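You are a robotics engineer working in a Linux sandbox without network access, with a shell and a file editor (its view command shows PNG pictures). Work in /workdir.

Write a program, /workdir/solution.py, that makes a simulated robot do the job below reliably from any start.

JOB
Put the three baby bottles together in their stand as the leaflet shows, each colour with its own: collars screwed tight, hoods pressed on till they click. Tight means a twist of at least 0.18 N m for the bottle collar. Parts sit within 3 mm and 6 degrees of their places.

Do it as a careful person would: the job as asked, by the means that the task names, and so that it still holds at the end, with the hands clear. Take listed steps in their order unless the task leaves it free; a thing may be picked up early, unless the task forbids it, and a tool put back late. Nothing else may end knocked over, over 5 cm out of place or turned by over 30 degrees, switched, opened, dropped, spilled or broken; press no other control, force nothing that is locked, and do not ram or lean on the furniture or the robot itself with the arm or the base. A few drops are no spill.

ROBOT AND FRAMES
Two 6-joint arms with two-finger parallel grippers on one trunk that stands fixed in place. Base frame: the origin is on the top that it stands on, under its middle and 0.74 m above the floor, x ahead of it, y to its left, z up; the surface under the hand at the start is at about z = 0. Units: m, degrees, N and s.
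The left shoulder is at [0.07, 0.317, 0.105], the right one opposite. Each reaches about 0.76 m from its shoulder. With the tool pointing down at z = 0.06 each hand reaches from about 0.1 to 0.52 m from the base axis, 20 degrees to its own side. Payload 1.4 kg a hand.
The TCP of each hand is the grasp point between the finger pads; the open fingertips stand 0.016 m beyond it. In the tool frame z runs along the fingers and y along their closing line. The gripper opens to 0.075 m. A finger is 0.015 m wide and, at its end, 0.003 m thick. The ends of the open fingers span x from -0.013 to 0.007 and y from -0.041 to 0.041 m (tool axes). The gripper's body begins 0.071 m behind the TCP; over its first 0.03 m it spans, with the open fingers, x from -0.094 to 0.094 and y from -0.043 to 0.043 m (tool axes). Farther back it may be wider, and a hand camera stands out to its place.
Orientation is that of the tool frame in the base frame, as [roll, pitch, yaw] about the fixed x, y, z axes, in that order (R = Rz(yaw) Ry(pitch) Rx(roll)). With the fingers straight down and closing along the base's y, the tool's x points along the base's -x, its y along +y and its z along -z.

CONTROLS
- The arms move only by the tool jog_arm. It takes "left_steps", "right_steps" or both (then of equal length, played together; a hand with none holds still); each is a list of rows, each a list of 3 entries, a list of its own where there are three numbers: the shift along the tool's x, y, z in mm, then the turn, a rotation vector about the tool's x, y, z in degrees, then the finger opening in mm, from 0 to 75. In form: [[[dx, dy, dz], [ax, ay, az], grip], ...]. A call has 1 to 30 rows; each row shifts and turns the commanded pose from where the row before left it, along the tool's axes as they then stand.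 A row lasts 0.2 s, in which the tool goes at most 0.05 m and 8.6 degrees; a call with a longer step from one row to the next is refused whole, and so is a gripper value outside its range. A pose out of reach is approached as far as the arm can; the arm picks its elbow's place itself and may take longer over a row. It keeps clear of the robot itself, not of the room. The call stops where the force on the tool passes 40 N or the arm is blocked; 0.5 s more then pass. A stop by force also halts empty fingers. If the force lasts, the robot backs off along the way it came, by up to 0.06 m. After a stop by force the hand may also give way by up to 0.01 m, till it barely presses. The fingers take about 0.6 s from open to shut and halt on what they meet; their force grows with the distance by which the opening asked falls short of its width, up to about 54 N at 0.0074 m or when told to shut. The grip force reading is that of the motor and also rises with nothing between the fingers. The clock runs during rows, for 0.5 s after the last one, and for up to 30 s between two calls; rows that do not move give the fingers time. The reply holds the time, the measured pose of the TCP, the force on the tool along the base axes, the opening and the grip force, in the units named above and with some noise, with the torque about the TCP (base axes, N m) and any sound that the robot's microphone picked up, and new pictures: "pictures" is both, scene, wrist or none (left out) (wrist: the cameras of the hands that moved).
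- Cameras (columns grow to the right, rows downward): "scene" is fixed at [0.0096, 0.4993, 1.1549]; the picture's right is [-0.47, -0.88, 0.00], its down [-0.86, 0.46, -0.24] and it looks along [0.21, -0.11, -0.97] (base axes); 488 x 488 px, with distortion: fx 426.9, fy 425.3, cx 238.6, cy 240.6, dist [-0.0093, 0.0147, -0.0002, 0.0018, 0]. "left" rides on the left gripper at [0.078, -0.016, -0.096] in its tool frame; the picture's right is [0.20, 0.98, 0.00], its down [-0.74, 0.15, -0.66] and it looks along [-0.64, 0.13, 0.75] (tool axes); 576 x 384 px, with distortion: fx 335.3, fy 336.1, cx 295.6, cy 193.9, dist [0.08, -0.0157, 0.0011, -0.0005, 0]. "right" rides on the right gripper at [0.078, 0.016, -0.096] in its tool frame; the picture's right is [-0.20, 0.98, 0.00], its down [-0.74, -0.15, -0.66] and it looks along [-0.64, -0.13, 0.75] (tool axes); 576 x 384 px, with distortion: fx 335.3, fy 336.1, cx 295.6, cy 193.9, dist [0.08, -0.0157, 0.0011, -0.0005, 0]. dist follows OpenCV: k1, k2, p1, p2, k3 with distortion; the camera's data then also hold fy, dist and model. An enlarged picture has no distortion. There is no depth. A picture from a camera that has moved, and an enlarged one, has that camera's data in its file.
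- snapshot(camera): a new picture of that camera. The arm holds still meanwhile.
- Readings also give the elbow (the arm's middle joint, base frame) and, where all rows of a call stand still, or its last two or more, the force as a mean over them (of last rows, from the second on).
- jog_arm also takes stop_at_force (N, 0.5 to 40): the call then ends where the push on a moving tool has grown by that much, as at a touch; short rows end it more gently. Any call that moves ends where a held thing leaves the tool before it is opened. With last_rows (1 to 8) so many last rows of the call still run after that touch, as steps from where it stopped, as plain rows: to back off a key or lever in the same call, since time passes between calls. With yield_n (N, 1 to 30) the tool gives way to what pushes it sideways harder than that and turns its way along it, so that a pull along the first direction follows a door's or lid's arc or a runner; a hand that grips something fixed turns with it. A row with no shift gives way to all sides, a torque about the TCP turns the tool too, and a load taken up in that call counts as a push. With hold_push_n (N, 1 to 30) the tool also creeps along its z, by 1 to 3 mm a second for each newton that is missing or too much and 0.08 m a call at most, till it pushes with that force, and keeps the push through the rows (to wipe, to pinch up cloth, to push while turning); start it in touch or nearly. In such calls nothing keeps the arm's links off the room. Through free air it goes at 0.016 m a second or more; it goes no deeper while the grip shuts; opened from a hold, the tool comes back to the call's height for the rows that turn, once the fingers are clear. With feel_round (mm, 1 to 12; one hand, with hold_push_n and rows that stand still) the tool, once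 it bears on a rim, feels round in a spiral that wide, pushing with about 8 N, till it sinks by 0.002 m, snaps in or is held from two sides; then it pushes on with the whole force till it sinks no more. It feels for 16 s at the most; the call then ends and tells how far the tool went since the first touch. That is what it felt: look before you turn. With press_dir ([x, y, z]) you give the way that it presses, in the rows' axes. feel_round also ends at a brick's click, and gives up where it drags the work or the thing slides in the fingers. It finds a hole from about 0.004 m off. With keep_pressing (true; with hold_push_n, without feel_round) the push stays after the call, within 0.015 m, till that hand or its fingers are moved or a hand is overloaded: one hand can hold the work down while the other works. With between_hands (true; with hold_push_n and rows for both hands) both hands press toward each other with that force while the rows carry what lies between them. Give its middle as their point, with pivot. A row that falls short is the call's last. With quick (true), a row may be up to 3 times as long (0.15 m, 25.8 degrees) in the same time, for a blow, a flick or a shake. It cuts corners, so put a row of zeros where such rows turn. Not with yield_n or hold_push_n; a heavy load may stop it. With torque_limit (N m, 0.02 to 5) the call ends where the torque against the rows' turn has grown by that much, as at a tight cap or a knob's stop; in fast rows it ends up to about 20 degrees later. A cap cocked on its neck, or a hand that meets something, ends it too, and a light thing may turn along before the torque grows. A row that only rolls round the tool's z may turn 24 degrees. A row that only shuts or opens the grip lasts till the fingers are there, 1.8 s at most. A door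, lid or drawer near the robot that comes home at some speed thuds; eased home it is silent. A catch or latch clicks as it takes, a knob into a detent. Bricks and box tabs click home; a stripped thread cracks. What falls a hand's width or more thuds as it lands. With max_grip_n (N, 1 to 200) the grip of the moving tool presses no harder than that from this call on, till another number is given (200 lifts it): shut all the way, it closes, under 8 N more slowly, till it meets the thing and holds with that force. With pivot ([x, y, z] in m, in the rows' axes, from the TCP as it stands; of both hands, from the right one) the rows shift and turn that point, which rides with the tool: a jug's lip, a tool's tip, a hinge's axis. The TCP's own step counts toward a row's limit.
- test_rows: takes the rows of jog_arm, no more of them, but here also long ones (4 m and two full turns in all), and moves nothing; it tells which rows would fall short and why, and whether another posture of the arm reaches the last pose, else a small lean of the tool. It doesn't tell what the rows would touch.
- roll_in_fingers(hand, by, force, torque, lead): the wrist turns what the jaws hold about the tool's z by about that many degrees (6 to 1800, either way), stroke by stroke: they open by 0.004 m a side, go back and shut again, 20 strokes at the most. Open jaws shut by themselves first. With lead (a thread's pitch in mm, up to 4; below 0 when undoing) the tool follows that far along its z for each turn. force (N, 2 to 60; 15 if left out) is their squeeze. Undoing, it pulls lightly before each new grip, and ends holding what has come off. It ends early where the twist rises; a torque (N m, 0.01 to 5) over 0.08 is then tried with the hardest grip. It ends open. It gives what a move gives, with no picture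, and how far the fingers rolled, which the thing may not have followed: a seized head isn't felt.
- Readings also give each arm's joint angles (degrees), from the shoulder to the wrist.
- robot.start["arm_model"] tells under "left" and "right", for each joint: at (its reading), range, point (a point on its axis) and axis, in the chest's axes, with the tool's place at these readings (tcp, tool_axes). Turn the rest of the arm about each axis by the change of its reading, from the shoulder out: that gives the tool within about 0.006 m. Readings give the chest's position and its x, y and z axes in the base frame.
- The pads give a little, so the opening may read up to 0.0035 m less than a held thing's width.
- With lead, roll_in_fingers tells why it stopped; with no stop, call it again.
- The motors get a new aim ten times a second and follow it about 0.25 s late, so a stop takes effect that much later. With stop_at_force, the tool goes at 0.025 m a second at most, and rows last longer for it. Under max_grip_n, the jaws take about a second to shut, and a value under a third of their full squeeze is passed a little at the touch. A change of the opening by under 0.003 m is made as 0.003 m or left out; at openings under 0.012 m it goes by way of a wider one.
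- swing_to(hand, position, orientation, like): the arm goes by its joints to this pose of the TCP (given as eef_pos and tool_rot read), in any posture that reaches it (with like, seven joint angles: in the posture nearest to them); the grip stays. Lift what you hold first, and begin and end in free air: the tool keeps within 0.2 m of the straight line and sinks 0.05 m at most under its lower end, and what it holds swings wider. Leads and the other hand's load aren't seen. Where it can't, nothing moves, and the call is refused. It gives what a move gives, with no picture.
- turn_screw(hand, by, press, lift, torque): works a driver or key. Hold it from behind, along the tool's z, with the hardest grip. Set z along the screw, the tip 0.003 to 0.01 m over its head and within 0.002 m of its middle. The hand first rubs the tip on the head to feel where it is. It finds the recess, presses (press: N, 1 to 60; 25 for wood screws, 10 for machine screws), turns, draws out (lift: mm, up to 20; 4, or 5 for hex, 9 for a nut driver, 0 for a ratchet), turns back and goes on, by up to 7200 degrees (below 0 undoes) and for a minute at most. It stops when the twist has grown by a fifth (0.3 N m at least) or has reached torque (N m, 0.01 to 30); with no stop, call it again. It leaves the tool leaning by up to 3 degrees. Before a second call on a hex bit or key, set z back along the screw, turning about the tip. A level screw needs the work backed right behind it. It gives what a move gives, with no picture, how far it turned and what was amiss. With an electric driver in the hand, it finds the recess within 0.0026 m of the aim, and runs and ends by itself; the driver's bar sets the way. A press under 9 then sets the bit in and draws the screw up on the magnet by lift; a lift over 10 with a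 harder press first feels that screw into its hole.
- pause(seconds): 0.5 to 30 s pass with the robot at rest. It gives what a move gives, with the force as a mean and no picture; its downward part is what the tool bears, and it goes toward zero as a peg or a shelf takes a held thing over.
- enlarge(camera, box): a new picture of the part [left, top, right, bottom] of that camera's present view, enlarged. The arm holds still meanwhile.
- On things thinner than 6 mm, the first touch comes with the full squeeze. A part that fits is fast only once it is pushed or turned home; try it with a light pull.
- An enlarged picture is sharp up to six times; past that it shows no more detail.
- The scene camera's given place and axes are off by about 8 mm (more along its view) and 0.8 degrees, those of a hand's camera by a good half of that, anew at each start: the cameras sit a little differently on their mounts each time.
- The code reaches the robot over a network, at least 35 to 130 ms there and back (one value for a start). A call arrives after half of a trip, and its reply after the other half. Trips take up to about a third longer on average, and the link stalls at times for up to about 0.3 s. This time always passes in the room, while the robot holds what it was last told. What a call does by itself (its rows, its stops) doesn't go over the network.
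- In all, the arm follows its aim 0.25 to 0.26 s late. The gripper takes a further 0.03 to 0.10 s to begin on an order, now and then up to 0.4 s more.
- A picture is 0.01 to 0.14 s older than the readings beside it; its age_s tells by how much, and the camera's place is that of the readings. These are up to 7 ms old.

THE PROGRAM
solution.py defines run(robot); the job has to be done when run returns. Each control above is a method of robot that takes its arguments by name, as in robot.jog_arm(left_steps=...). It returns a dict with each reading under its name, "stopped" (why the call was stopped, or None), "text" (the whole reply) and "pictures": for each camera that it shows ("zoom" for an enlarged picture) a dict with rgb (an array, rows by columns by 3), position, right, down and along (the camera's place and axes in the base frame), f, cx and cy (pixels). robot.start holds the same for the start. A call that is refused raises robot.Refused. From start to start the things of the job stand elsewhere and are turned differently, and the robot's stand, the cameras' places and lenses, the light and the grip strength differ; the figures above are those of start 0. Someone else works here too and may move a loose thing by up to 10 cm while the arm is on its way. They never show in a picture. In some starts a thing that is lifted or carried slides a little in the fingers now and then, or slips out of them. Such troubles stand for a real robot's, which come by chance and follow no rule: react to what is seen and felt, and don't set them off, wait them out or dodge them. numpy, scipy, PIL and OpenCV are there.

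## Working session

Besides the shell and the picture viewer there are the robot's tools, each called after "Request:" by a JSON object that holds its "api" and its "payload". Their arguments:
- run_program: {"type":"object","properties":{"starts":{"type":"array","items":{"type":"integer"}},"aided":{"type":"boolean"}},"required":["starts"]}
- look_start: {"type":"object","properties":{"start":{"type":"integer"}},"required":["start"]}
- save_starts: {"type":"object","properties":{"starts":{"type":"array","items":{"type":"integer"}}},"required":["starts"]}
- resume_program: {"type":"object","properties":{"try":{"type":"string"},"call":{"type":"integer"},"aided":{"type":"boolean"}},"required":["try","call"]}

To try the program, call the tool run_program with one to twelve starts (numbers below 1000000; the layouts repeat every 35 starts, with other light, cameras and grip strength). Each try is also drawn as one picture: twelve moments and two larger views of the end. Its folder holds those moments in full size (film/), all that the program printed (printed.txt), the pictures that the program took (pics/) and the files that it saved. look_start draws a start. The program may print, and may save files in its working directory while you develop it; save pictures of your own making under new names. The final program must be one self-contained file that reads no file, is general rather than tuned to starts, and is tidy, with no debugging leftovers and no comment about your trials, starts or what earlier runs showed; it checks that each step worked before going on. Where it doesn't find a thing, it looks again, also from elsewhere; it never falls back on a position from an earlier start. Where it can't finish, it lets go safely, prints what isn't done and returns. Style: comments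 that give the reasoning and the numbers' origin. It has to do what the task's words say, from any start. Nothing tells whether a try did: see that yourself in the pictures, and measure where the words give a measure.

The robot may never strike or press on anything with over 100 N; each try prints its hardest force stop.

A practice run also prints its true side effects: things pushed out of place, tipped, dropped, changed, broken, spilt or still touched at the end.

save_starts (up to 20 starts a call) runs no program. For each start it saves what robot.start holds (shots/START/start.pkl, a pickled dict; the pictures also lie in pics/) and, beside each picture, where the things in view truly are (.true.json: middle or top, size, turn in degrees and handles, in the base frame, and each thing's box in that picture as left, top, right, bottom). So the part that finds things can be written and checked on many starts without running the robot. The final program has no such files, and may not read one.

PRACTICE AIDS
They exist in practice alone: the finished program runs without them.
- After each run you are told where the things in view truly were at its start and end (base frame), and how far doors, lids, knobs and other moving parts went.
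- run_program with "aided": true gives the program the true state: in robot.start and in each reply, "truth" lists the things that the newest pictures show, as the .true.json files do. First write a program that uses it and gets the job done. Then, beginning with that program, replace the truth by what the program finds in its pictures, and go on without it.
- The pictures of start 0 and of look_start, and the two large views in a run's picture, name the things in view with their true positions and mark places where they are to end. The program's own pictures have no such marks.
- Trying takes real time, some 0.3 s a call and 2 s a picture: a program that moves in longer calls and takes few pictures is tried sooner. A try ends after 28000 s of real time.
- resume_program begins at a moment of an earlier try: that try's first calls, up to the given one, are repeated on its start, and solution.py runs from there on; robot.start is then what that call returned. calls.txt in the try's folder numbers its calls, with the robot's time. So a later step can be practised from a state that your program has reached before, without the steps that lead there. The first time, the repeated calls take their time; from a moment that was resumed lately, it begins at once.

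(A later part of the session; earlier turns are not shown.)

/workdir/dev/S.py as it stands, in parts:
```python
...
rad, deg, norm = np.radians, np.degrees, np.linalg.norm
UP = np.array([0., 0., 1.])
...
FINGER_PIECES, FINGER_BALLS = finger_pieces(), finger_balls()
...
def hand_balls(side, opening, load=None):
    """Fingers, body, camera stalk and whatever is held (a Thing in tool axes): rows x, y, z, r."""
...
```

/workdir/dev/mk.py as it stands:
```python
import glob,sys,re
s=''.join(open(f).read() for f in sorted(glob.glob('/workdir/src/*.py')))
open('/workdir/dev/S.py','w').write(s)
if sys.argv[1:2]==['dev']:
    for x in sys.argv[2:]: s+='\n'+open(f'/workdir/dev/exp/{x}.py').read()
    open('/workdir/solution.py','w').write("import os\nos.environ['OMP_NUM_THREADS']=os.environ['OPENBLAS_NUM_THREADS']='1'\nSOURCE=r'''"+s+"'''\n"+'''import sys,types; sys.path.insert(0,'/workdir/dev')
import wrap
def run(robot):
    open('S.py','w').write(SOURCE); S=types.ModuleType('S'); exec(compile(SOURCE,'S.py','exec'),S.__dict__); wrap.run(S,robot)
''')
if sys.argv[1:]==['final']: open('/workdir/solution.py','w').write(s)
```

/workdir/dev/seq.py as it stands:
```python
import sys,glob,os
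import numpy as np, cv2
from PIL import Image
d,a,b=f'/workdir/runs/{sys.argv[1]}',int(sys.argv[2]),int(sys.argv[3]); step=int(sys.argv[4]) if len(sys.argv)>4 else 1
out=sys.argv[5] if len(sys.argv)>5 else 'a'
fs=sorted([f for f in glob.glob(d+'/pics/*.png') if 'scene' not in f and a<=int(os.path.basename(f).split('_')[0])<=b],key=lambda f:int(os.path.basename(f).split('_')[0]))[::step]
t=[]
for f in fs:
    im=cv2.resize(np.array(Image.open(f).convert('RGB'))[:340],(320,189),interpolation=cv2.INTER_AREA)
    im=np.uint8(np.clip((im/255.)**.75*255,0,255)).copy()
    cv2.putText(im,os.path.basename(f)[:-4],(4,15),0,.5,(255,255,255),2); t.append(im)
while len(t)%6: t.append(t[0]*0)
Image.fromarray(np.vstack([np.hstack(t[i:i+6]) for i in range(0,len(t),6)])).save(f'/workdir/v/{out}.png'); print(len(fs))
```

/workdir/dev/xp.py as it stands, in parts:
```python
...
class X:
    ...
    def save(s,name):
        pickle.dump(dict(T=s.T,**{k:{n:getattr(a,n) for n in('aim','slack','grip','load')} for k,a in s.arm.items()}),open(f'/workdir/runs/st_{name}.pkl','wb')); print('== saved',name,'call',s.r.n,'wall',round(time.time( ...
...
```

Request:
{"api": "resume_program", "payload": {"try": "035_start2008", "call": 528, "aided": true}}

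```text
start 2008: the program ran to its end; ended at 871 s after 3 calls; force stops 1, the hardest at 56 N; side effects: feeder collar pink is still touched; picture: runs/036_start2008/film.png
truly, at the start (base frame, m): bottle stand middle [0.262, 0.272, 0.016], turned 158.0 degrees; baby bottle middle [0.279, 0.787, 0.026], turned 178.0 degrees; bottle vent middle [0.096, 0.506, 0.017], turned 108.0 degrees; bottle teat middle [0.008, 0.533, 0.019], turned -7.0 degrees; baby bottle middle [0.417, 0.588, 0.063], turned -80.0 degrees; bottle vent middle [0.29, 0.613, 0.02], turned 73.0 degrees; bottle teat middle [0.339, 0.524, 0.027], turned -27.0 degrees; baby bottle middle [0.156, 0.69, 0.063], turned -60.0 degrees; bottle vent middle [0.419, 0.712, 0.016], turned 115.0 degrees; bottle teat middle [0.261, 0.454, 0.022], turned 102.0 degrees; bottle collar middle [0.379, 0.067, 0.019], turned 9.0 degrees; teat hood middle [0.363, -0.143, 0.032], turned 111.0 degrees; bottle collar middle [0.157, 0.063, 0.022], turned 4.0 degrees; teat hood middle [0.373, -0.011, 0.032], turned 168.0 degrees; bottle collar middle [0.283, 0.03, 0.022], turned 83.0 degrees; teat hood middle [0.102, -0.104, 0.032], turned 49.0 degrees
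truly, at the end (base frame, m): bottle stand middle [0.262, 0.273, 0.016], turned 158.0 degrees; baby bottle middle [0.343, 0.238, 0.064], turned -166.0 degrees; bottle vent middle [0.342, 0.238, 0.091], turned 118.0 degrees; bottle teat middle [0.182, 0.306, 0.147], turned -13.0 degrees; baby bottle middle [0.262, 0.273, 0.064], turned -118.0 degrees; bottle vent middle [0.262, 0.273, 0.091], turned -142.0 degrees; bottle teat middle [0.261, 0.273, 0.147], turned -71.0 degrees; baby bottle middle [0.181, 0.306, 0.064], turned -92.0 degrees; bottle vent middle [0.182, 0.306, 0.091], turned 173.0 degrees; bottle teat middle [0.342, 0.237, 0.147], turned 168.0 degrees; bottle collar middle [0.343, 0.238, 0.127], turned -72.0 degrees; teat hood middle [0.363, -0.143, 0.032], turned 111.0 degrees; bottle collar middle [0.336, 0.363, 0.026], turned -135.0 degrees; bottle collar middle [0.181, 0.306, 0.126], turned 149.0 degrees; teat hood middle [0.102, -0.104, 0.032], turned 49.0 degrees; leaflet middle [0.557, 0.262, 0.133], turned -92.0 degrees
time_s: 869.4
left_eef_pos: [0.3359, 0.36, 0.095]
left_tool_rot: [-179.4, -10.5, 135.9]
left_ft_force: [-0.8, 2.1, 5.3]
left_ft_torque: [-0.75, -0.17, 0.14]
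left_opening: 0.0686
left_gripper_force: 0.2
left_joint angles: [-1.8, 15.5, 0.0, 96.4, 75.9, 97.1, -45.3]
left_elbow: [0.1499, 0.303, 0.3589]
right_eef_pos: [0.1148, -0.4916, 0.2103]
right_tool_rot: [179.1, 24.1, 104.6]
right_ft_force: [0.2, -0.4, 0.4]
right_ft_torque: [0.01, -0.03, 0.0]
right_opening: 0.0542
right_gripper_force: 0.1
right_joint angles: [-74.7, -24.5, 0.0, 104.3, 76.0, 89.4, 0.6]
right_elbow: [0.036, -0.2139, 0.3451]
left joints allow a turn about the tool's z of: [70.0, -170.0]
chest position: [0.0001, -0.0, 0.1051]
chest axes: [[1.0, 0.0, 0.0001], [0.0, 1.0, 0.0], [-0.0001, 0.0, 1.0]]
stops so far: 1, the hardest at 56 N
stopped in row 4 (left hand): the force on the tool passed its limit at 56 N (the readings are from after the stop); the commanded pose is now the measured one
time_s: 870.6
left_eef_pos: [0.3348, 0.3622, 0.0968]
left_tool_rot: [-179.5, -11.1, 135.9]
left_ft_force: [-2.9, -0.6, -0.1]
left_mean force: [-1.98, 0.74, 0.78]
left_ft_torque: [-0.21, -0.04, 0.05]
left_opening: 0.0689
left_gripper_force: 0.0
left_joint angles: [-1.9, 15.6, 0.0, 96.1, 76.5, 97.6, -45.4]
left_elbow: [0.1509, 0.3031, 0.3589]
right_eef_pos: [0.1148, -0.4916, 0.2103]
right_tool_rot: [179.1, 24.1, 104.6]
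right_ft_force: [-0.4, 0.6, 0.0]
right_mean force: [0.17, -0.29, 0.06]
right_ft_torque: [-0.04, -0.04, 0.0]
right_opening: 0.0542
right_gripper_force: 0.0
right_joint angles: [-74.7, -24.5, 0.0, 104.3, 76.0, 89.4, 0.6]
right_elbow: [0.0371, -0.2141, 0.3449]
chest position: [0.0001, -0.0, 0.1051]
chest axes: [[1.0, 0.0, 0.0], [0.0, 1.0, 0.0], [0.0, 0.0, 1.0]]
stops so far: 1, the hardest at 56 N
```

```bash
cd /workdir; python3 dev/mk.py final; cmp solution.py old/solution_run035.py && echo restored; ls runs/036_start2008 runs/036_start2008/pics | tail -20
```

```text
restored
runs/036_start2008:
calls.txt
film
film.png
pics
printed.txt
solution.py

runs/036_start2008/pics:
580_scene.json
580_scene.png
581_left.json
581_left.png
```

View /workdir/runs/036_start2008/film.png

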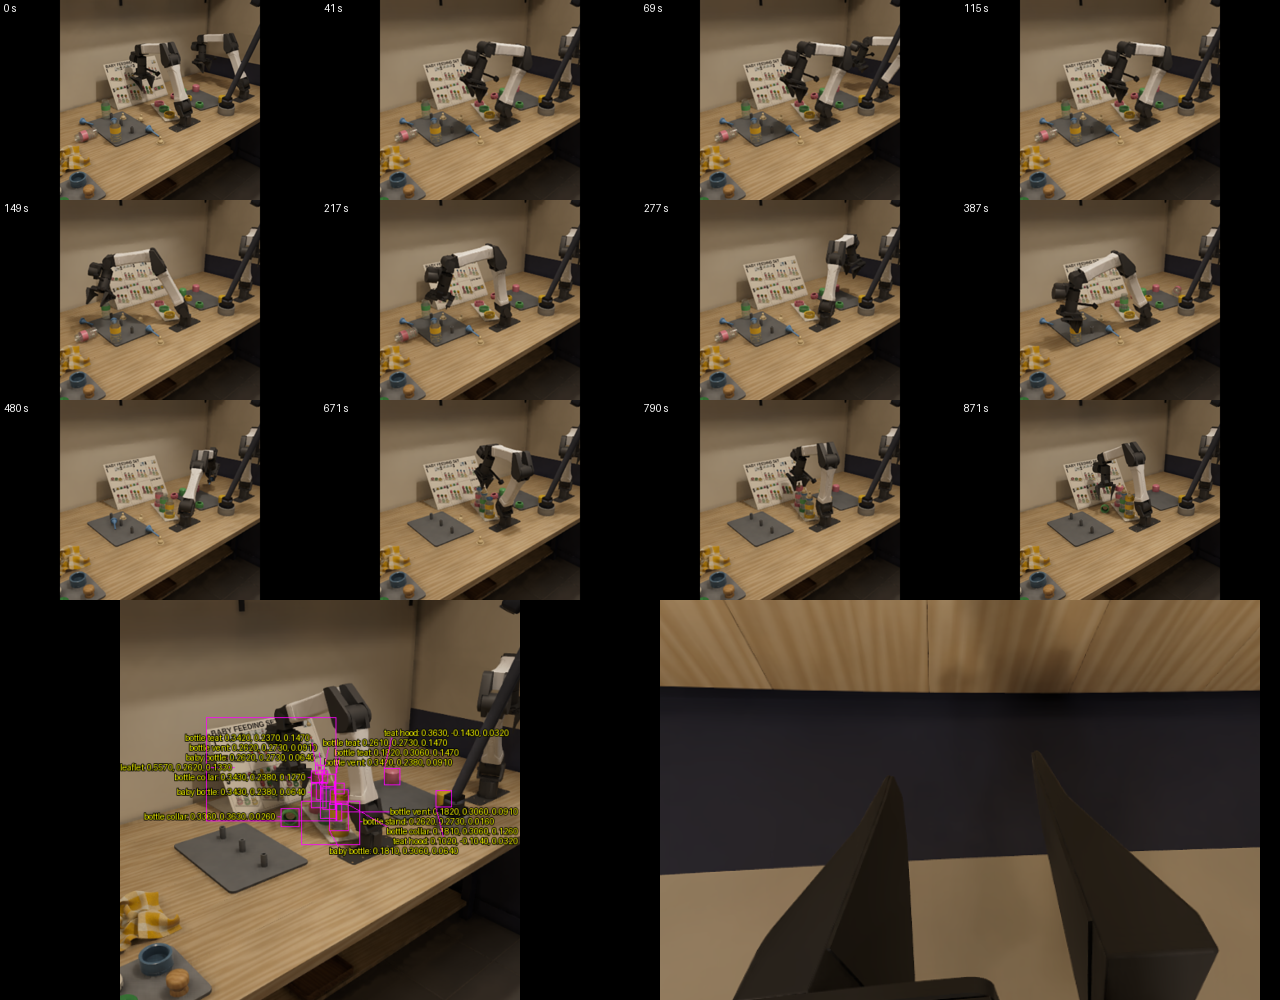

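```bash
cd /workdir; python3 - <<'EOF'
import sys; sys.path.insert(0,'dev')
from S import *
np.set_printoptions(precision=1,suppress=True,linewidth=150)
for p,rot in (([0.3359,0.36,0.095],[-179.4,-10.5,135.9]),([0.3348, 0.3622, 0.0968],[-179.5,-11.1,135.9])):
    p=np.array(p); R=Rotation.from_euler('xyz',rot,degrees=True).as_matrix()
    c=np.array([.343,.238,.127])
    print('collar middle in tool',1000*R.T@(c-p), 'axis',R.T@UP)
    a=np.linspace(0,2*np.pi,72)
    for r,h in ((.0261,.006),(.0225,.0135)):
        pts=(c+np.c_[r*np.cos(a),r*np.sin(a),h+0*a]-p)@R
        B=hand_balls('left',.0686)
        d=norm(pts[:,None]-B[:,:3],axis=-1)-B[:,3]
        i,j=np.unravel_index(d.argmin(),d.shape)
        print(r,h,'gap',1000*d.min(),'pt',1000*pts[i],'ball',1000*B[j])
print(FINGER_BALLS*1000)
EOF
cat runs/036_start2008/pics/580_scene.json
```

```text
collar middle in tool [-82.7 -83.2 -47. ] axis [ 0.2 -0.  -1. ]
0.0261 0.006 gap 8.364238085052811 pt [-66.8 -61.9 -50.4] ball [-55.9 -47.6 -48.    9.7]
0.0225 0.0135 gap 13.381298926688794 pt [-67.4 -64.9 -58.1] ball [-55.9 -47.6 -48.    9.7]
collar middle in tool [-84.8 -83.9 -46.7] axis [ 0.2 -0.  -1. ]
0.0261 0.006 gap 10.165825712074101 pt [-67.1 -64.  -49.5] ball [-55.9 -47.6 -48.    9.7]
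0.0225 0.0135 gap 14.749619687272894 pt [-67.9 -66.8 -57.3] ball [-55.9 -47.6 -48.    9.7]
[[ -5.1   1.5  14.5   1.5]
 [ -0.3   1.5  14.5   1.5]
 [  4.5   1.5  14.5   1.5]
 [ -8.8   1.9  10.5   1.9]
 [ -4.5   1.9  10.5   1.9]
 [ -0.2   1.9  10.5   1.9]
 [  4.2   1.9  10.5   1.9]
 [-13.5   2.4   5.    2.2]
 [ -9.2   2.4   5.    2.2]
 [ -4.8   2.4   5.    2.2]
 [ -0.5   2.4   5.    2.2]
 [  3.8   2.4   5.    2.2]
 [-19.4   3.2  -2.    2.7]
 [-14.8   3.2  -2.    2.7]
 [-10.3   3.2  -2.    2.7]
 [ -5.7   3.2  -2.    2.7]
 [ -1.2   3.2  -2.    2.7]
 [  3.3   3.2  -2.    2.7]
 [-26.1   4.1 -10.    3.2]
 [-21.3   4.1 -10.    3.2]
 [-16.5   4.1 -10.    3.2]
 [-11.6   4.1 -10.    3.2]
 [ -6.8   4.1 -10.    3.2]
 [ -2.    4.1 -10.    3.2]
 [  2.9   4.1 -10.    3.2]
 [-34.    6.4 -20.    4.9]
 [-27.    6.4 -20.    4.9]
 [-19.9   6.4 -20.    4.9]
 [-12.9   6.4 -20.    4.9]
 [ -5.8   6.4 -20.    4.9]
 [  1.2   6.4 -20.    4.9]
 [-44.2   9.6 -33.    7.1]
 [-35.6   9.6 -33.    7.1]
 [-26.9   9.6 -33.    7.1]
 [-18.3   9.6 -33.    7.1]
 [ -9.7   9.6 -33.    7.1]
 [ -1.1   9.6 -33.    7.1]
 [-55.9  13.3 -48.    9.7]
 [-42.8  13.3 -48.    9.7]
 [-29.8  13.3 -48.    9.7]
 [-16.8  13.3 -48.    9.7]
 [ -3.7  13.3 -48.    9.7]]
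{"position": [-0.7941, 1.267, 0.6751], "right": [-0.666, -0.746, 0.0], "down": [-0.2879, 0.2571, -0.9225], "along": [0.6882, -0.6144, -0.386], "f": 627.4, "cx": 238.6, "cy": 240.6, "fy": 625.0, "dist": [-0.0093, 0.0147, -0.0002, 0.0018, 0], "model": "radial", "age_s": 0.038}
```

```bash
cd /workdir; python3 - <<'EOF'
from PIL import Image
im=Image.open('/workdir/runs/036_start2008/pics/580_scene.png'); print(im.size)
im.crop((150,110,310,310)).resize((800,1000),Image.LANCZOS).save('/workdir/v/a.png')
EOF
```

```text
(488, 488)
```

View /workdir/v/a.png

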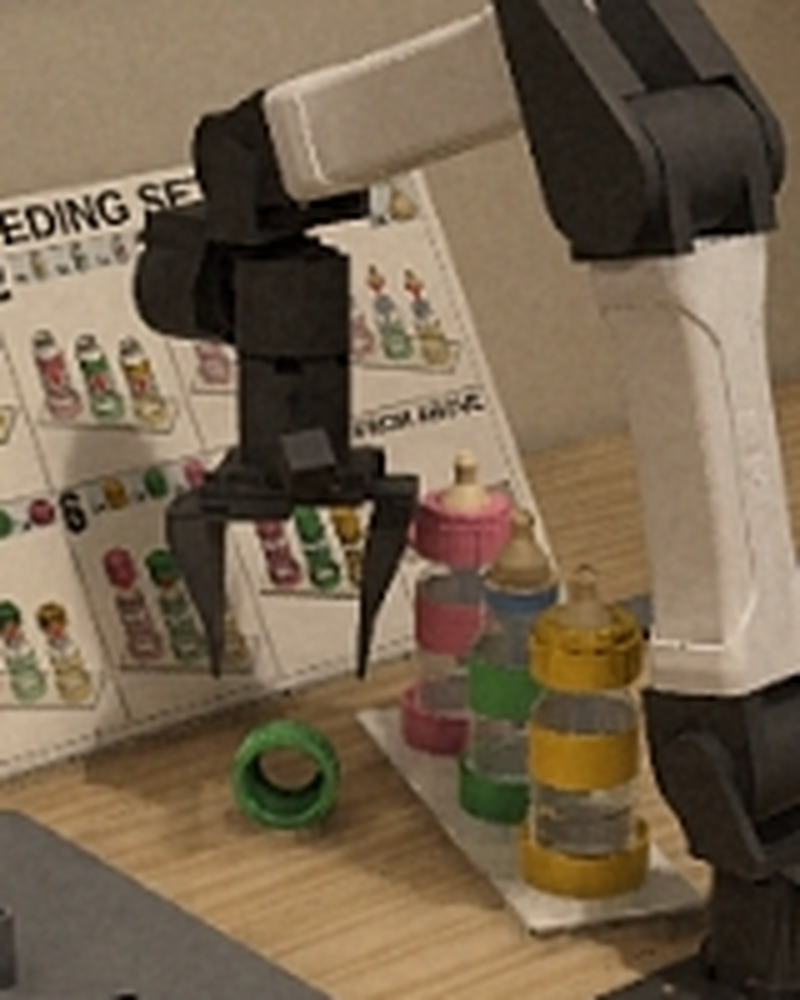

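```bash
cd /workdir; grep -c "does not go in" runs/0{28,29,30,34,35}_*/printed.txt | grep -v ":0"; grep -h "does not go in" runs/0{28,29,30,34,35}_*/printed.txt | sed 's/.*trouble/trouble/' | sort | uniq -c; cat dev/plan3.py; cat dev/tr.sh; ls dev/exp; grep -n "FINGER_BALLS" src/*.py
```

```text
runs/035_start2006/printed.txt:2
runs/035_start2010/printed.txt:2
      4 trouble: the blue vent does not go in
"plans for all parts of all true layouts"
import sys; sys.path.insert(0,'/workdir/dev')
from plan2 import *
from multiprocessing import Pool
def one(s):
    out={}
    for kind in PARTS:
        for i,c in enumerate(COLOURS):
            j=job_of(s); fill(j,kind); ts=[t for t in j.world.things if t.kind==kind and not t.seated]
            if len(ts)<=i: continue
            try: out[s,kind,i]=chain_of(j,ts[i],j.stacks[c])
            except Trouble as e: out[s,kind,i]=[str(e)]
            if kind=='hood':
                try: a,g,az=j.choose_stroke(j.stacks[c]); out[s,'screw',i]=[f'seat{deg(az[0]-az[2])/100:.1f}']
                except Trouble: out[s,'screw',i]=['NOROOM']
    return out
if __name__=='__main__':
    with Pool(2) as P: O={k:v for o in P.map(one,range(35),1) for k,v in o.items()}
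    pickle.dump(O,open(f'/tmp/plan3_{sys.argv[1]}.pkl','wb'))
    old=pickle.load(open(f'/tmp/plan3_{sys.argv[2]}.pkl','rb')) if sys.argv[2:] else {}
    bad=lambda v: not v[-1].startswith('seat') or float(v[-1][4:])<.45 or len(v)>4
    print(len(O),'relays',sum(len(v)>2 for v in O.values()))
    for k,v in O.items():
        if bad(v) or k in old and bad(old[k]): print(k,*v,'   was' if old else '',*old.get(k,[]))
#!/bin/bash
# tr.sh RUN [from to [width]] : without a range, only the non-look lines
f=$(ls -d /workdir/runs/*$1 | tail -1)/trace.txt
if [ -z "$2" ]; then grep -v "  look\| placed$" $f | cut -c1-150 | sed 's/ [0-9]*s\] /] /'; else awk -v a=$2 -v b=$3 '{n=substr($1,2)+0} n>=a && n<=b' $f | sed 's/ [0-9]*s\] */] /; s/look //' | cut -c1-${4:-150}; fi
drop.py
escape.py
guard.py
noise.py
poke.py
squash.py
teats.pkl
src/17_hand.py:28:FINGER_PIECES, FINGER_BALLS = finger_pieces(), finger_balls()
src/17_hand.py:54:    finger = FINGER_BALLS + [0, opening / 2, 0, 0]
src/47_hold.py:47:    balls = FINGER_BALLS + [0, opening / 2, 0, 0]
src/47_hold.py:72:    shut = hand_balls(arm.side, width_of(grip))[:2 * len(FINGER_BALLS)]      # nothing else may come between
```

```bash
cd /workdir; python3 dev/seq.py 035_start2006 290 395 1 a
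```

```text
31
```

View /workdir/v/a.png

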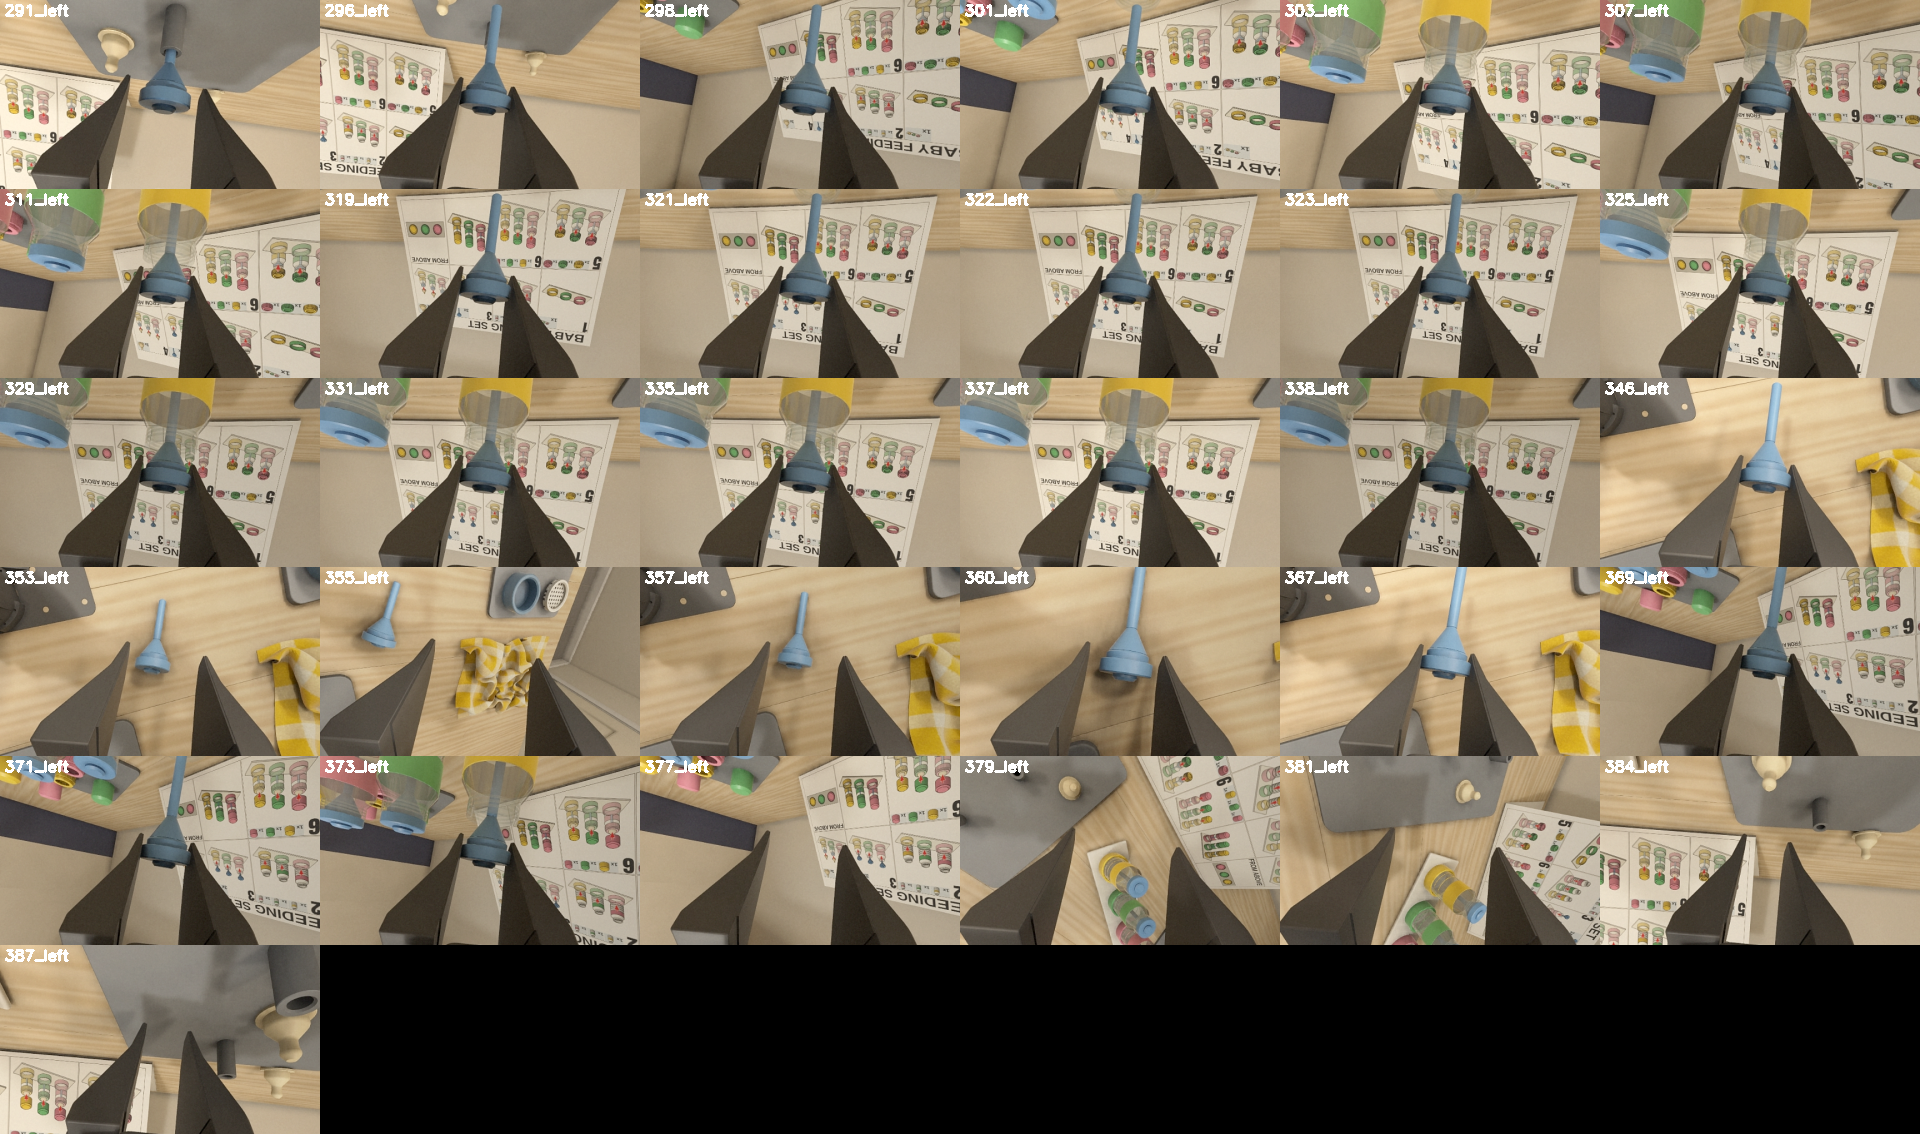

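```bash
cd /workdir; grep -c "does not go in" runs/0{2,3}*/trace.txt | grep -v ":0"; grep -h "does not go in" runs/0{28,29,30,34}_*/trace.txt | sed 's/.*trouble/trouble/' | sort | uniq -c; cat dev/wrap.py | head -90
```

```text
runs/027_start13/trace.txt:1
"dev wrapper: logs calls, sightings and truth comparisons"
import os,sys,time,traceback,pickle,builtins
import numpy as np
from base import Log
HALF=dict(bottle=.055,vent=.0415,teat=.0185,collar=.0135,hood=.0235,ring=.0115)
def plain(t): return (t.kind,t.colour,t.place.copy(),t.axis.copy(),t.dent.copy())
def instrument(S,r,out,looks):
    np.set_printoptions(precision=2,suppress=True,linewidth=220)
    import cv2; cv2.setNumThreads(1)
    G={}
    def w(*a): out.write(f'[{r.n} {r.last["time_s"]:.0f}s] '+' '.join(map(str,a))+'\n'); out.flush()
    def pr(*a):
        w(*a)
        if str(a[0]).startswith(('trouble','given','not done')):
            G['troubles']=G.get('troubles',0)+1
            if G['troubles']<3 and str(a[0]).startswith('trouble'): builtins.print(r.n,str(a[0])[9:90])
    S.print=pr
    def truth(t):
        p=t.carried(*t.holder.pose()) if t.holder else t; c=p.at(HALF[t.kind])
        o=[x for x in r.last.get('truth',[]) if x['name'].split()[-1]==t.kind]
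        if not o: return ''
        x=min(o,key=lambda x:S.norm(x['centre']-c)); e=(c-x['centre'])*1000
        return f' e({e[0]:.1f},{e[1]:.1f},{e[2]:.1f}) t{S.deg(np.arccos(p.axis[2])):.0f}/{x.get("tilt",0)}' if S.norm(e)<60 else ''
    fit=S.fit; track=S.World.track; study=S.World.study
    def fit_(view,guess,cov,others=(),*a):
        s=fit(view,guess,cov,others,*a); G.setdefault('fits',[]).append((guess,s,others)); G.setdefault('covs',[]).append(cov); return s
    def track_(self,view,thing):
        G['fits']=[]; G['covs']=[]; s=track(self,view,thing); G['seen'].append((thing,s,*G['fits'][0])); g,f,o=G['fits'][0]
        G['rec'].append(dict(guess=plain(g),cov=G['covs'][0],fit=f and plain(f.thing),score=f and f.score,share=f and f.share,others=[plain(x) for x in o],res=s,held=bool(thing.holder),seated=thing.seated)); return s
    def study_(self,view,*a):
        G['seen']=[]; G['rec']=[]; before=list(self.things); shown=study(self,view,*a); f=sys._getframe(1); names=[]
        while f and len(names)<4 and f.f_code.co_name not in('assemble','run'): names.append(f.f_code.co_name); f=f.f_back
        w('  look',view.arm.side[0],view.n if view.n!=r.n else '','<'.join([x for x in names[1:] if x not in('g','add_part')][:2]),' '.join(f'{t.colour[0]}{t.kind[0]}{"*"*bool(t.holder)}{s.score*100:.0f}/{s.share*10:.0f}{"" if sc else "!" if sc==0 else "?"}'+(truth(t) if (t.holder or t is G.get("part") or t is G.get("top")) and t in self.things else '') for t,sc,g,s,o in G['seen'] if s and s.share>.25),
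          *[f'+{t}{t.middle()}' for t in self.things if t not in before],*[f'-{t}' for t in before if t not in self.things])
        a=view.arm; pickle.dump(dict(n=view.n,side=a.side,faults=a.faults,mount=a.mount,wood=a.wood,motors=view.motors,slack=view.slack,opening=view.opening,rec=G['rec'],where=names[1:],things=[(plain(t),t.holder and t.holder.side,t.seated,t.credit) for t in self.things]),looks); looks.flush()
        return shown
    vi=S.View.__init__
    def vi_(self,*a): vi(self,*a); self.n=r.n
    S.View.__init__=vi_
    play=S.Arm.play
    def play_(self,aims,*a,**k):
        aims=list(aims); rec=dict(side=self.side,n=r.n+1,aim0=self.aim.copy(),m0=self.motors.copy(),aims=np.array(aims),k=k,by=sys._getframe(1).f_code.co_name,rest=k.get('rest',2))
        x=play(self,aims,*a,**k); rec.update(aim1=self.aim.copy(),m1=self.motors.copy(),ok=x,F=self.reading('ft_force')); pickle.dump(rec,plays); plays.flush()
        if 'torque_limit' in k: w('  turn F',rec['F'],'T',self.reading('ft_torque'),'STOP'*('torque' in self.halt) or self.halt[:60],self.heard[-40:])
        if rec['by']=='push_down' and k.get('rest')==3: w('  press F',rec['F'],self.halt[:60],self.heard[-40:])
        return x
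    S.Arm.play=play_; plays=open(os.path.dirname(os.path.abspath(looks.name))+'/plays.pkl','wb')
    route=S.route
    def route_(arm,q1,room,*a):
        t=time.process_time(); ok=False
        try: x=route(arm,q1,room,*a); ok=x; return x
        finally:
            t=time.process_time()-t
            if not ok or len(ok)>1: pickle.dump(dict(n=r.n,side=arm.side,q0=arm.posture(),q1=q1,foot=arm.foot(),balls=arm.balls(),faults=arm.faults,room=room.__dict__,way=ok,t=t),open('routes.pkl','ab'))
    S.route=route_
    S.fit=fit_; S.World.track=track_; S.World.study=study_
    def trace(name,fn):
        f=getattr(S.Job,name)
        def g(self,*a,**k):
            t=time.process_time(); G['job']=self; fn(self,a,None); x=f(self,*a,**k); fn(self,a,(x,time.process_time()-t)); return x
        setattr(S.Job,name,g)
    def cg(s,a,x):
        G['part']=a[0]; G['top']=a[1][-1]
        if x and x[0]: (arm,grip,R),t=x; w('grip',a[0],a[0].middle(),'axis',a[0].axis,arm.side,'lean',round(S.lean_of(grip)),'h',round(1000*S.height_of(grip)),'q',S.deg(S.inverse(arm.foot(),*S.tool_for(grip,a[0].place,a[0].axis,R))).round(),f'{t:.1f}s')
    trace('choose_grip',cg)
    trace('choose_push',lambda s,a,x: x and w('nudge',a[0],a[0].middle(),'axis',a[0].axis,x[0][0].side,'from',x[0][2],'to',x[0][3],'z',x[0][1][:,2],f'{x[1]:.1f}s'))
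    trace('push_down',lambda s,a,x: x or a[0].seated or w('tap',a[0]))
    trace('back_out',lambda s,a,x: w('back_out',a[0].pose()[0]))
    trace('put',lambda s,a,x: x or w('put',a[0].load,'lean',round(S.lean_of(a[0].load)),'open',a[0].opening,'q',S.deg(S.inverse(a[0].foot(),*S.tool_for(a[0].load,S.seat_of(a[1],a[0].load.kind),S.UP,a[2]))).round()))
    trace('set_down',lambda s,a,x: x or w('set_down',a[0].load))
    def lg(s,a,x):
        if not x: p,R=a[0].pose(); l=a[0].load; w('let_go off',(p+R@l.place-a[1])*1000,'F',a[0].reading('ft_force'),(a[0].reply['stopped'] or '')[:50])
    trace('let_go',lg)
    def st(s,a,x):
        G['part']=a[0]
        if x: base=S.base_of(a[1],a[0].kind); w('sits',x[0],(a[0].middle()-base.at(S.HANDLING[a[0].kind].seat+S.MIDDLE[a[0].kind]))*1000,'tilt',round(S.deg(np.arccos(a[0].axis[2])),1))
    trace('sits',st)
    def cs(s,a,x):
        G['part']=a[0][-1]
        if x: w('stroke',x[0][0].side,round(S.lean_of(x[0][1])),S.deg(x[0][2]))
    trace('choose_stroke',cs)
    trace('survey',lambda s,a,x: x and w('survey',f'{x[1]:.0f}s cpu','leaflet',np.array(s.leaflet),'pegs',np.array(s.pegs).ravel(),'missing',s.world.missing(),len(s.world.things)))
    trace('survey',lambda s,a,x: x and pickle.dump(dict(means=[np.float16(s.table.mean(i)) for i in range(3)],leaflet=s.leaflet,pegs=s.pegs,things=[plain(t) for t in s.world.things]),open('table.pkl','wb')))
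    return G
def run(S,robot):
    r=Log(robot); t0=time.time(); out=open('trace.txt','w'); G=instrument(S,r,out,open('looks.pkl','wb'))
    try: S.run(r)
    except Exception: traceback.print_exc(file=out); traceback.print_exc(limit=-3,file=sys.stdout)
    import resource; j=G.get('job'); print('END',j and [j.stage(s) for s in j.stacks.values()],'MB',resource.getrusage(0).ru_maxrss//1024,'troubles',G.get('troubles',0),'calls',r.n,'robot',round(r.last['time_s']),'wall',round(time.time()-t0),'cpu',round(time.process_time()))
```

```bash
cd /workdir; python3 dev/mk.py dev
```

```text
(no output)
```

Request:
{"api": "run_program", "payload": {"starts": [2006,2010], "aided": true}}

```text
start 2006: the program ran to its end; ended at 1198 s after 708 calls; force stops 0; side effects: none; picture: runs/037_start2006/film.png
truly, at the start (base frame, m): bottle stand middle [0.354, -0.032, 0.016], turned 65.0 degrees; baby bottle middle [0.317, 0.387, 0.063], turned 102.0 degrees; bottle vent middle [0.318, 0.271, 0.02], turned -27.0 degrees; bottle teat middle [0.123, 0.18, 0.019], turned -125.0 degrees; baby bottle middle [0.453, 0.335, 0.063], turned -170.0 degrees; bottle vent middle [0.375, 0.273, 0.05], turned -90.0 degrees; bottle teat middle [0.426, 0.215, 0.027], turned -175.0 degrees; baby bottle middle [0.257, 0.177, 0.063], turned 80.0 degrees; bottle vent middle [0.514, 0.257, 0.02], turned 15.0 degrees; bottle teat middle [0.551, 0.356, 0.023], turned -17.0 degrees; bottle collar middle [0.381, -0.288, 0.022], turned -19.0 degrees; teat hood middle [0.375, -0.478, 0.03], turned 2.0 degrees; bottle collar middle [0.215, -0.348, 0.022], turned -116.0 degrees; teat hood middle [0.468, -0.34, 0.032], turned -83.0 degrees; bottle collar middle [0.383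, -0.374, 0.022], turned 37.0 degrees; teat hood middle [0.285, -0.445, 0.032], turned -136.0 degrees
truly, at the end (base frame, m): bottle stand middle [0.354, -0.033, 0.016], turned 65.0 degrees; baby bottle middle [0.317, -0.112, 0.064], turned -22.0 degrees; bottle teat middle [0.393, 0.047, 0.146], turned 141.0 degrees; baby bottle middle [0.355, -0.032, 0.064], turned 100.0 degrees; bottle vent middle [0.393, 0.047, 0.09], turned -164.0 degrees; bottle teat middle [0.355, -0.032, 0.146], turned 117.0 degrees; baby bottle middle [0.393, 0.047, 0.064], turned 47.0 degrees; bottle collar middle [0.317, -0.112, 0.12], turned -109.0 degrees; teat hood middle [0.317, -0.112, 0.15], turned 100.0 degrees; bottle collar middle [0.355, -0.032, 0.12], turned 82.0 degrees; teat hood middle [0.355, -0.032, 0.15], turned -35.0 degrees; bottle collar middle [0.393, 0.047, 0.12], turned -21.0 degrees; teat hood middle [0.393, 0.047, 0.15], turned -113.0 degrees; drip dish middle [0.095, 0.665, 0.023], turned -90.0 degrees; wooden knob middle [0.008, 0.665, 0.028], turned -90.0 degrees; drying board middle [0.055, 0.71, 0.004], turned -90.0 degrees
END [6.0, 6.0, 6.0] MB 233 troubles 0 calls 708 robot 1198 wall 1503 cpu 59

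start 2010: the program ran to its end; ended at 1329 s after 770 calls; force stops 0; side effects: none; picture: runs/037_start2010/film.png
truly, at the start (base frame, m): bottle stand middle [0.322, 0.112, 0.016], turned 165.0 degrees; baby bottle middle [0.494, 0.563, 0.063], turned -166.0 degrees; bottle vent middle [0.232, 0.633, 0.016], turned -150.0 degrees; bottle teat middle [0.18, 0.385, 0.023], turned 22.0 degrees; baby bottle middle [0.477, 0.482, 0.063], turned 156.0 degrees; bottle vent middle [0.338, 0.506, 0.02], turned -11.0 degrees; bottle teat middle [0.295, 0.384, 0.027], turned -64.0 degrees; baby bottle middle [0.097, 0.573, 0.026], turned 72.0 degrees; bottle vent middle [0.263, 0.493, 0.02], turned 40.0 degrees; bottle teat middle [0.373, 0.38, 0.027], turned -174.0 degrees; bottle collar middle [0.433, -0.059, 0.022], turned 30.0 degrees; teat hood middle [0.328, -0.244, 0.032], turned 136.0 degrees; bottle collar middle [0.218, -0.132, 0.022], turned -125.0 degrees; teat hood middle [0.452, -0.176, 0.032], turned -71.0 degrees; bottle collar middle [0.318, -0.121, 0.022], turned 70.0 degrees; teat hood middle [0.154, -0.252, 0.028], turned -64.0 degrees
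truly, at the end (base frame, m): bottle stand middle [0.323, 0.112, 0.016], turned 165.0 degrees; baby bottle middle [0.409, 0.09, 0.064], turned 140.0 degrees; baby bottle middle [0.323, 0.112, 0.064], turned 22.0 degrees; baby bottle middle [0.238, 0.134, 0.064], turned -29.0 degrees; bottle collar middle [0.409, 0.09, 0.12], turned -93.0 degrees; teat hood middle [0.409, 0.09, 0.15], turned -150.0 degrees; bottle collar middle [0.323, 0.112, 0.12], turned 120.0 degrees; teat hood middle [0.323, 0.112, 0.15], turned -21.0 degrees; bottle collar middle [0.238, 0.134, 0.12], turned -18.0 degrees; teat hood middle [0.238, 0.134, 0.15], turned 67.0 degrees; drying board middle [0.328, 0.49, 0.022], turned -105.0 degrees; drip dish middle [0.045, 0.865, 0.023], turned -90.0 degrees; drying board middle [0.311, -0.128, 0.004], turned -88.0 degrees
259 the blue vent does not go in
END [6.0, 6.0, 6.0] MB 234 troubles 1 calls 770 robot 1329 wall 1769 cpu 64
```

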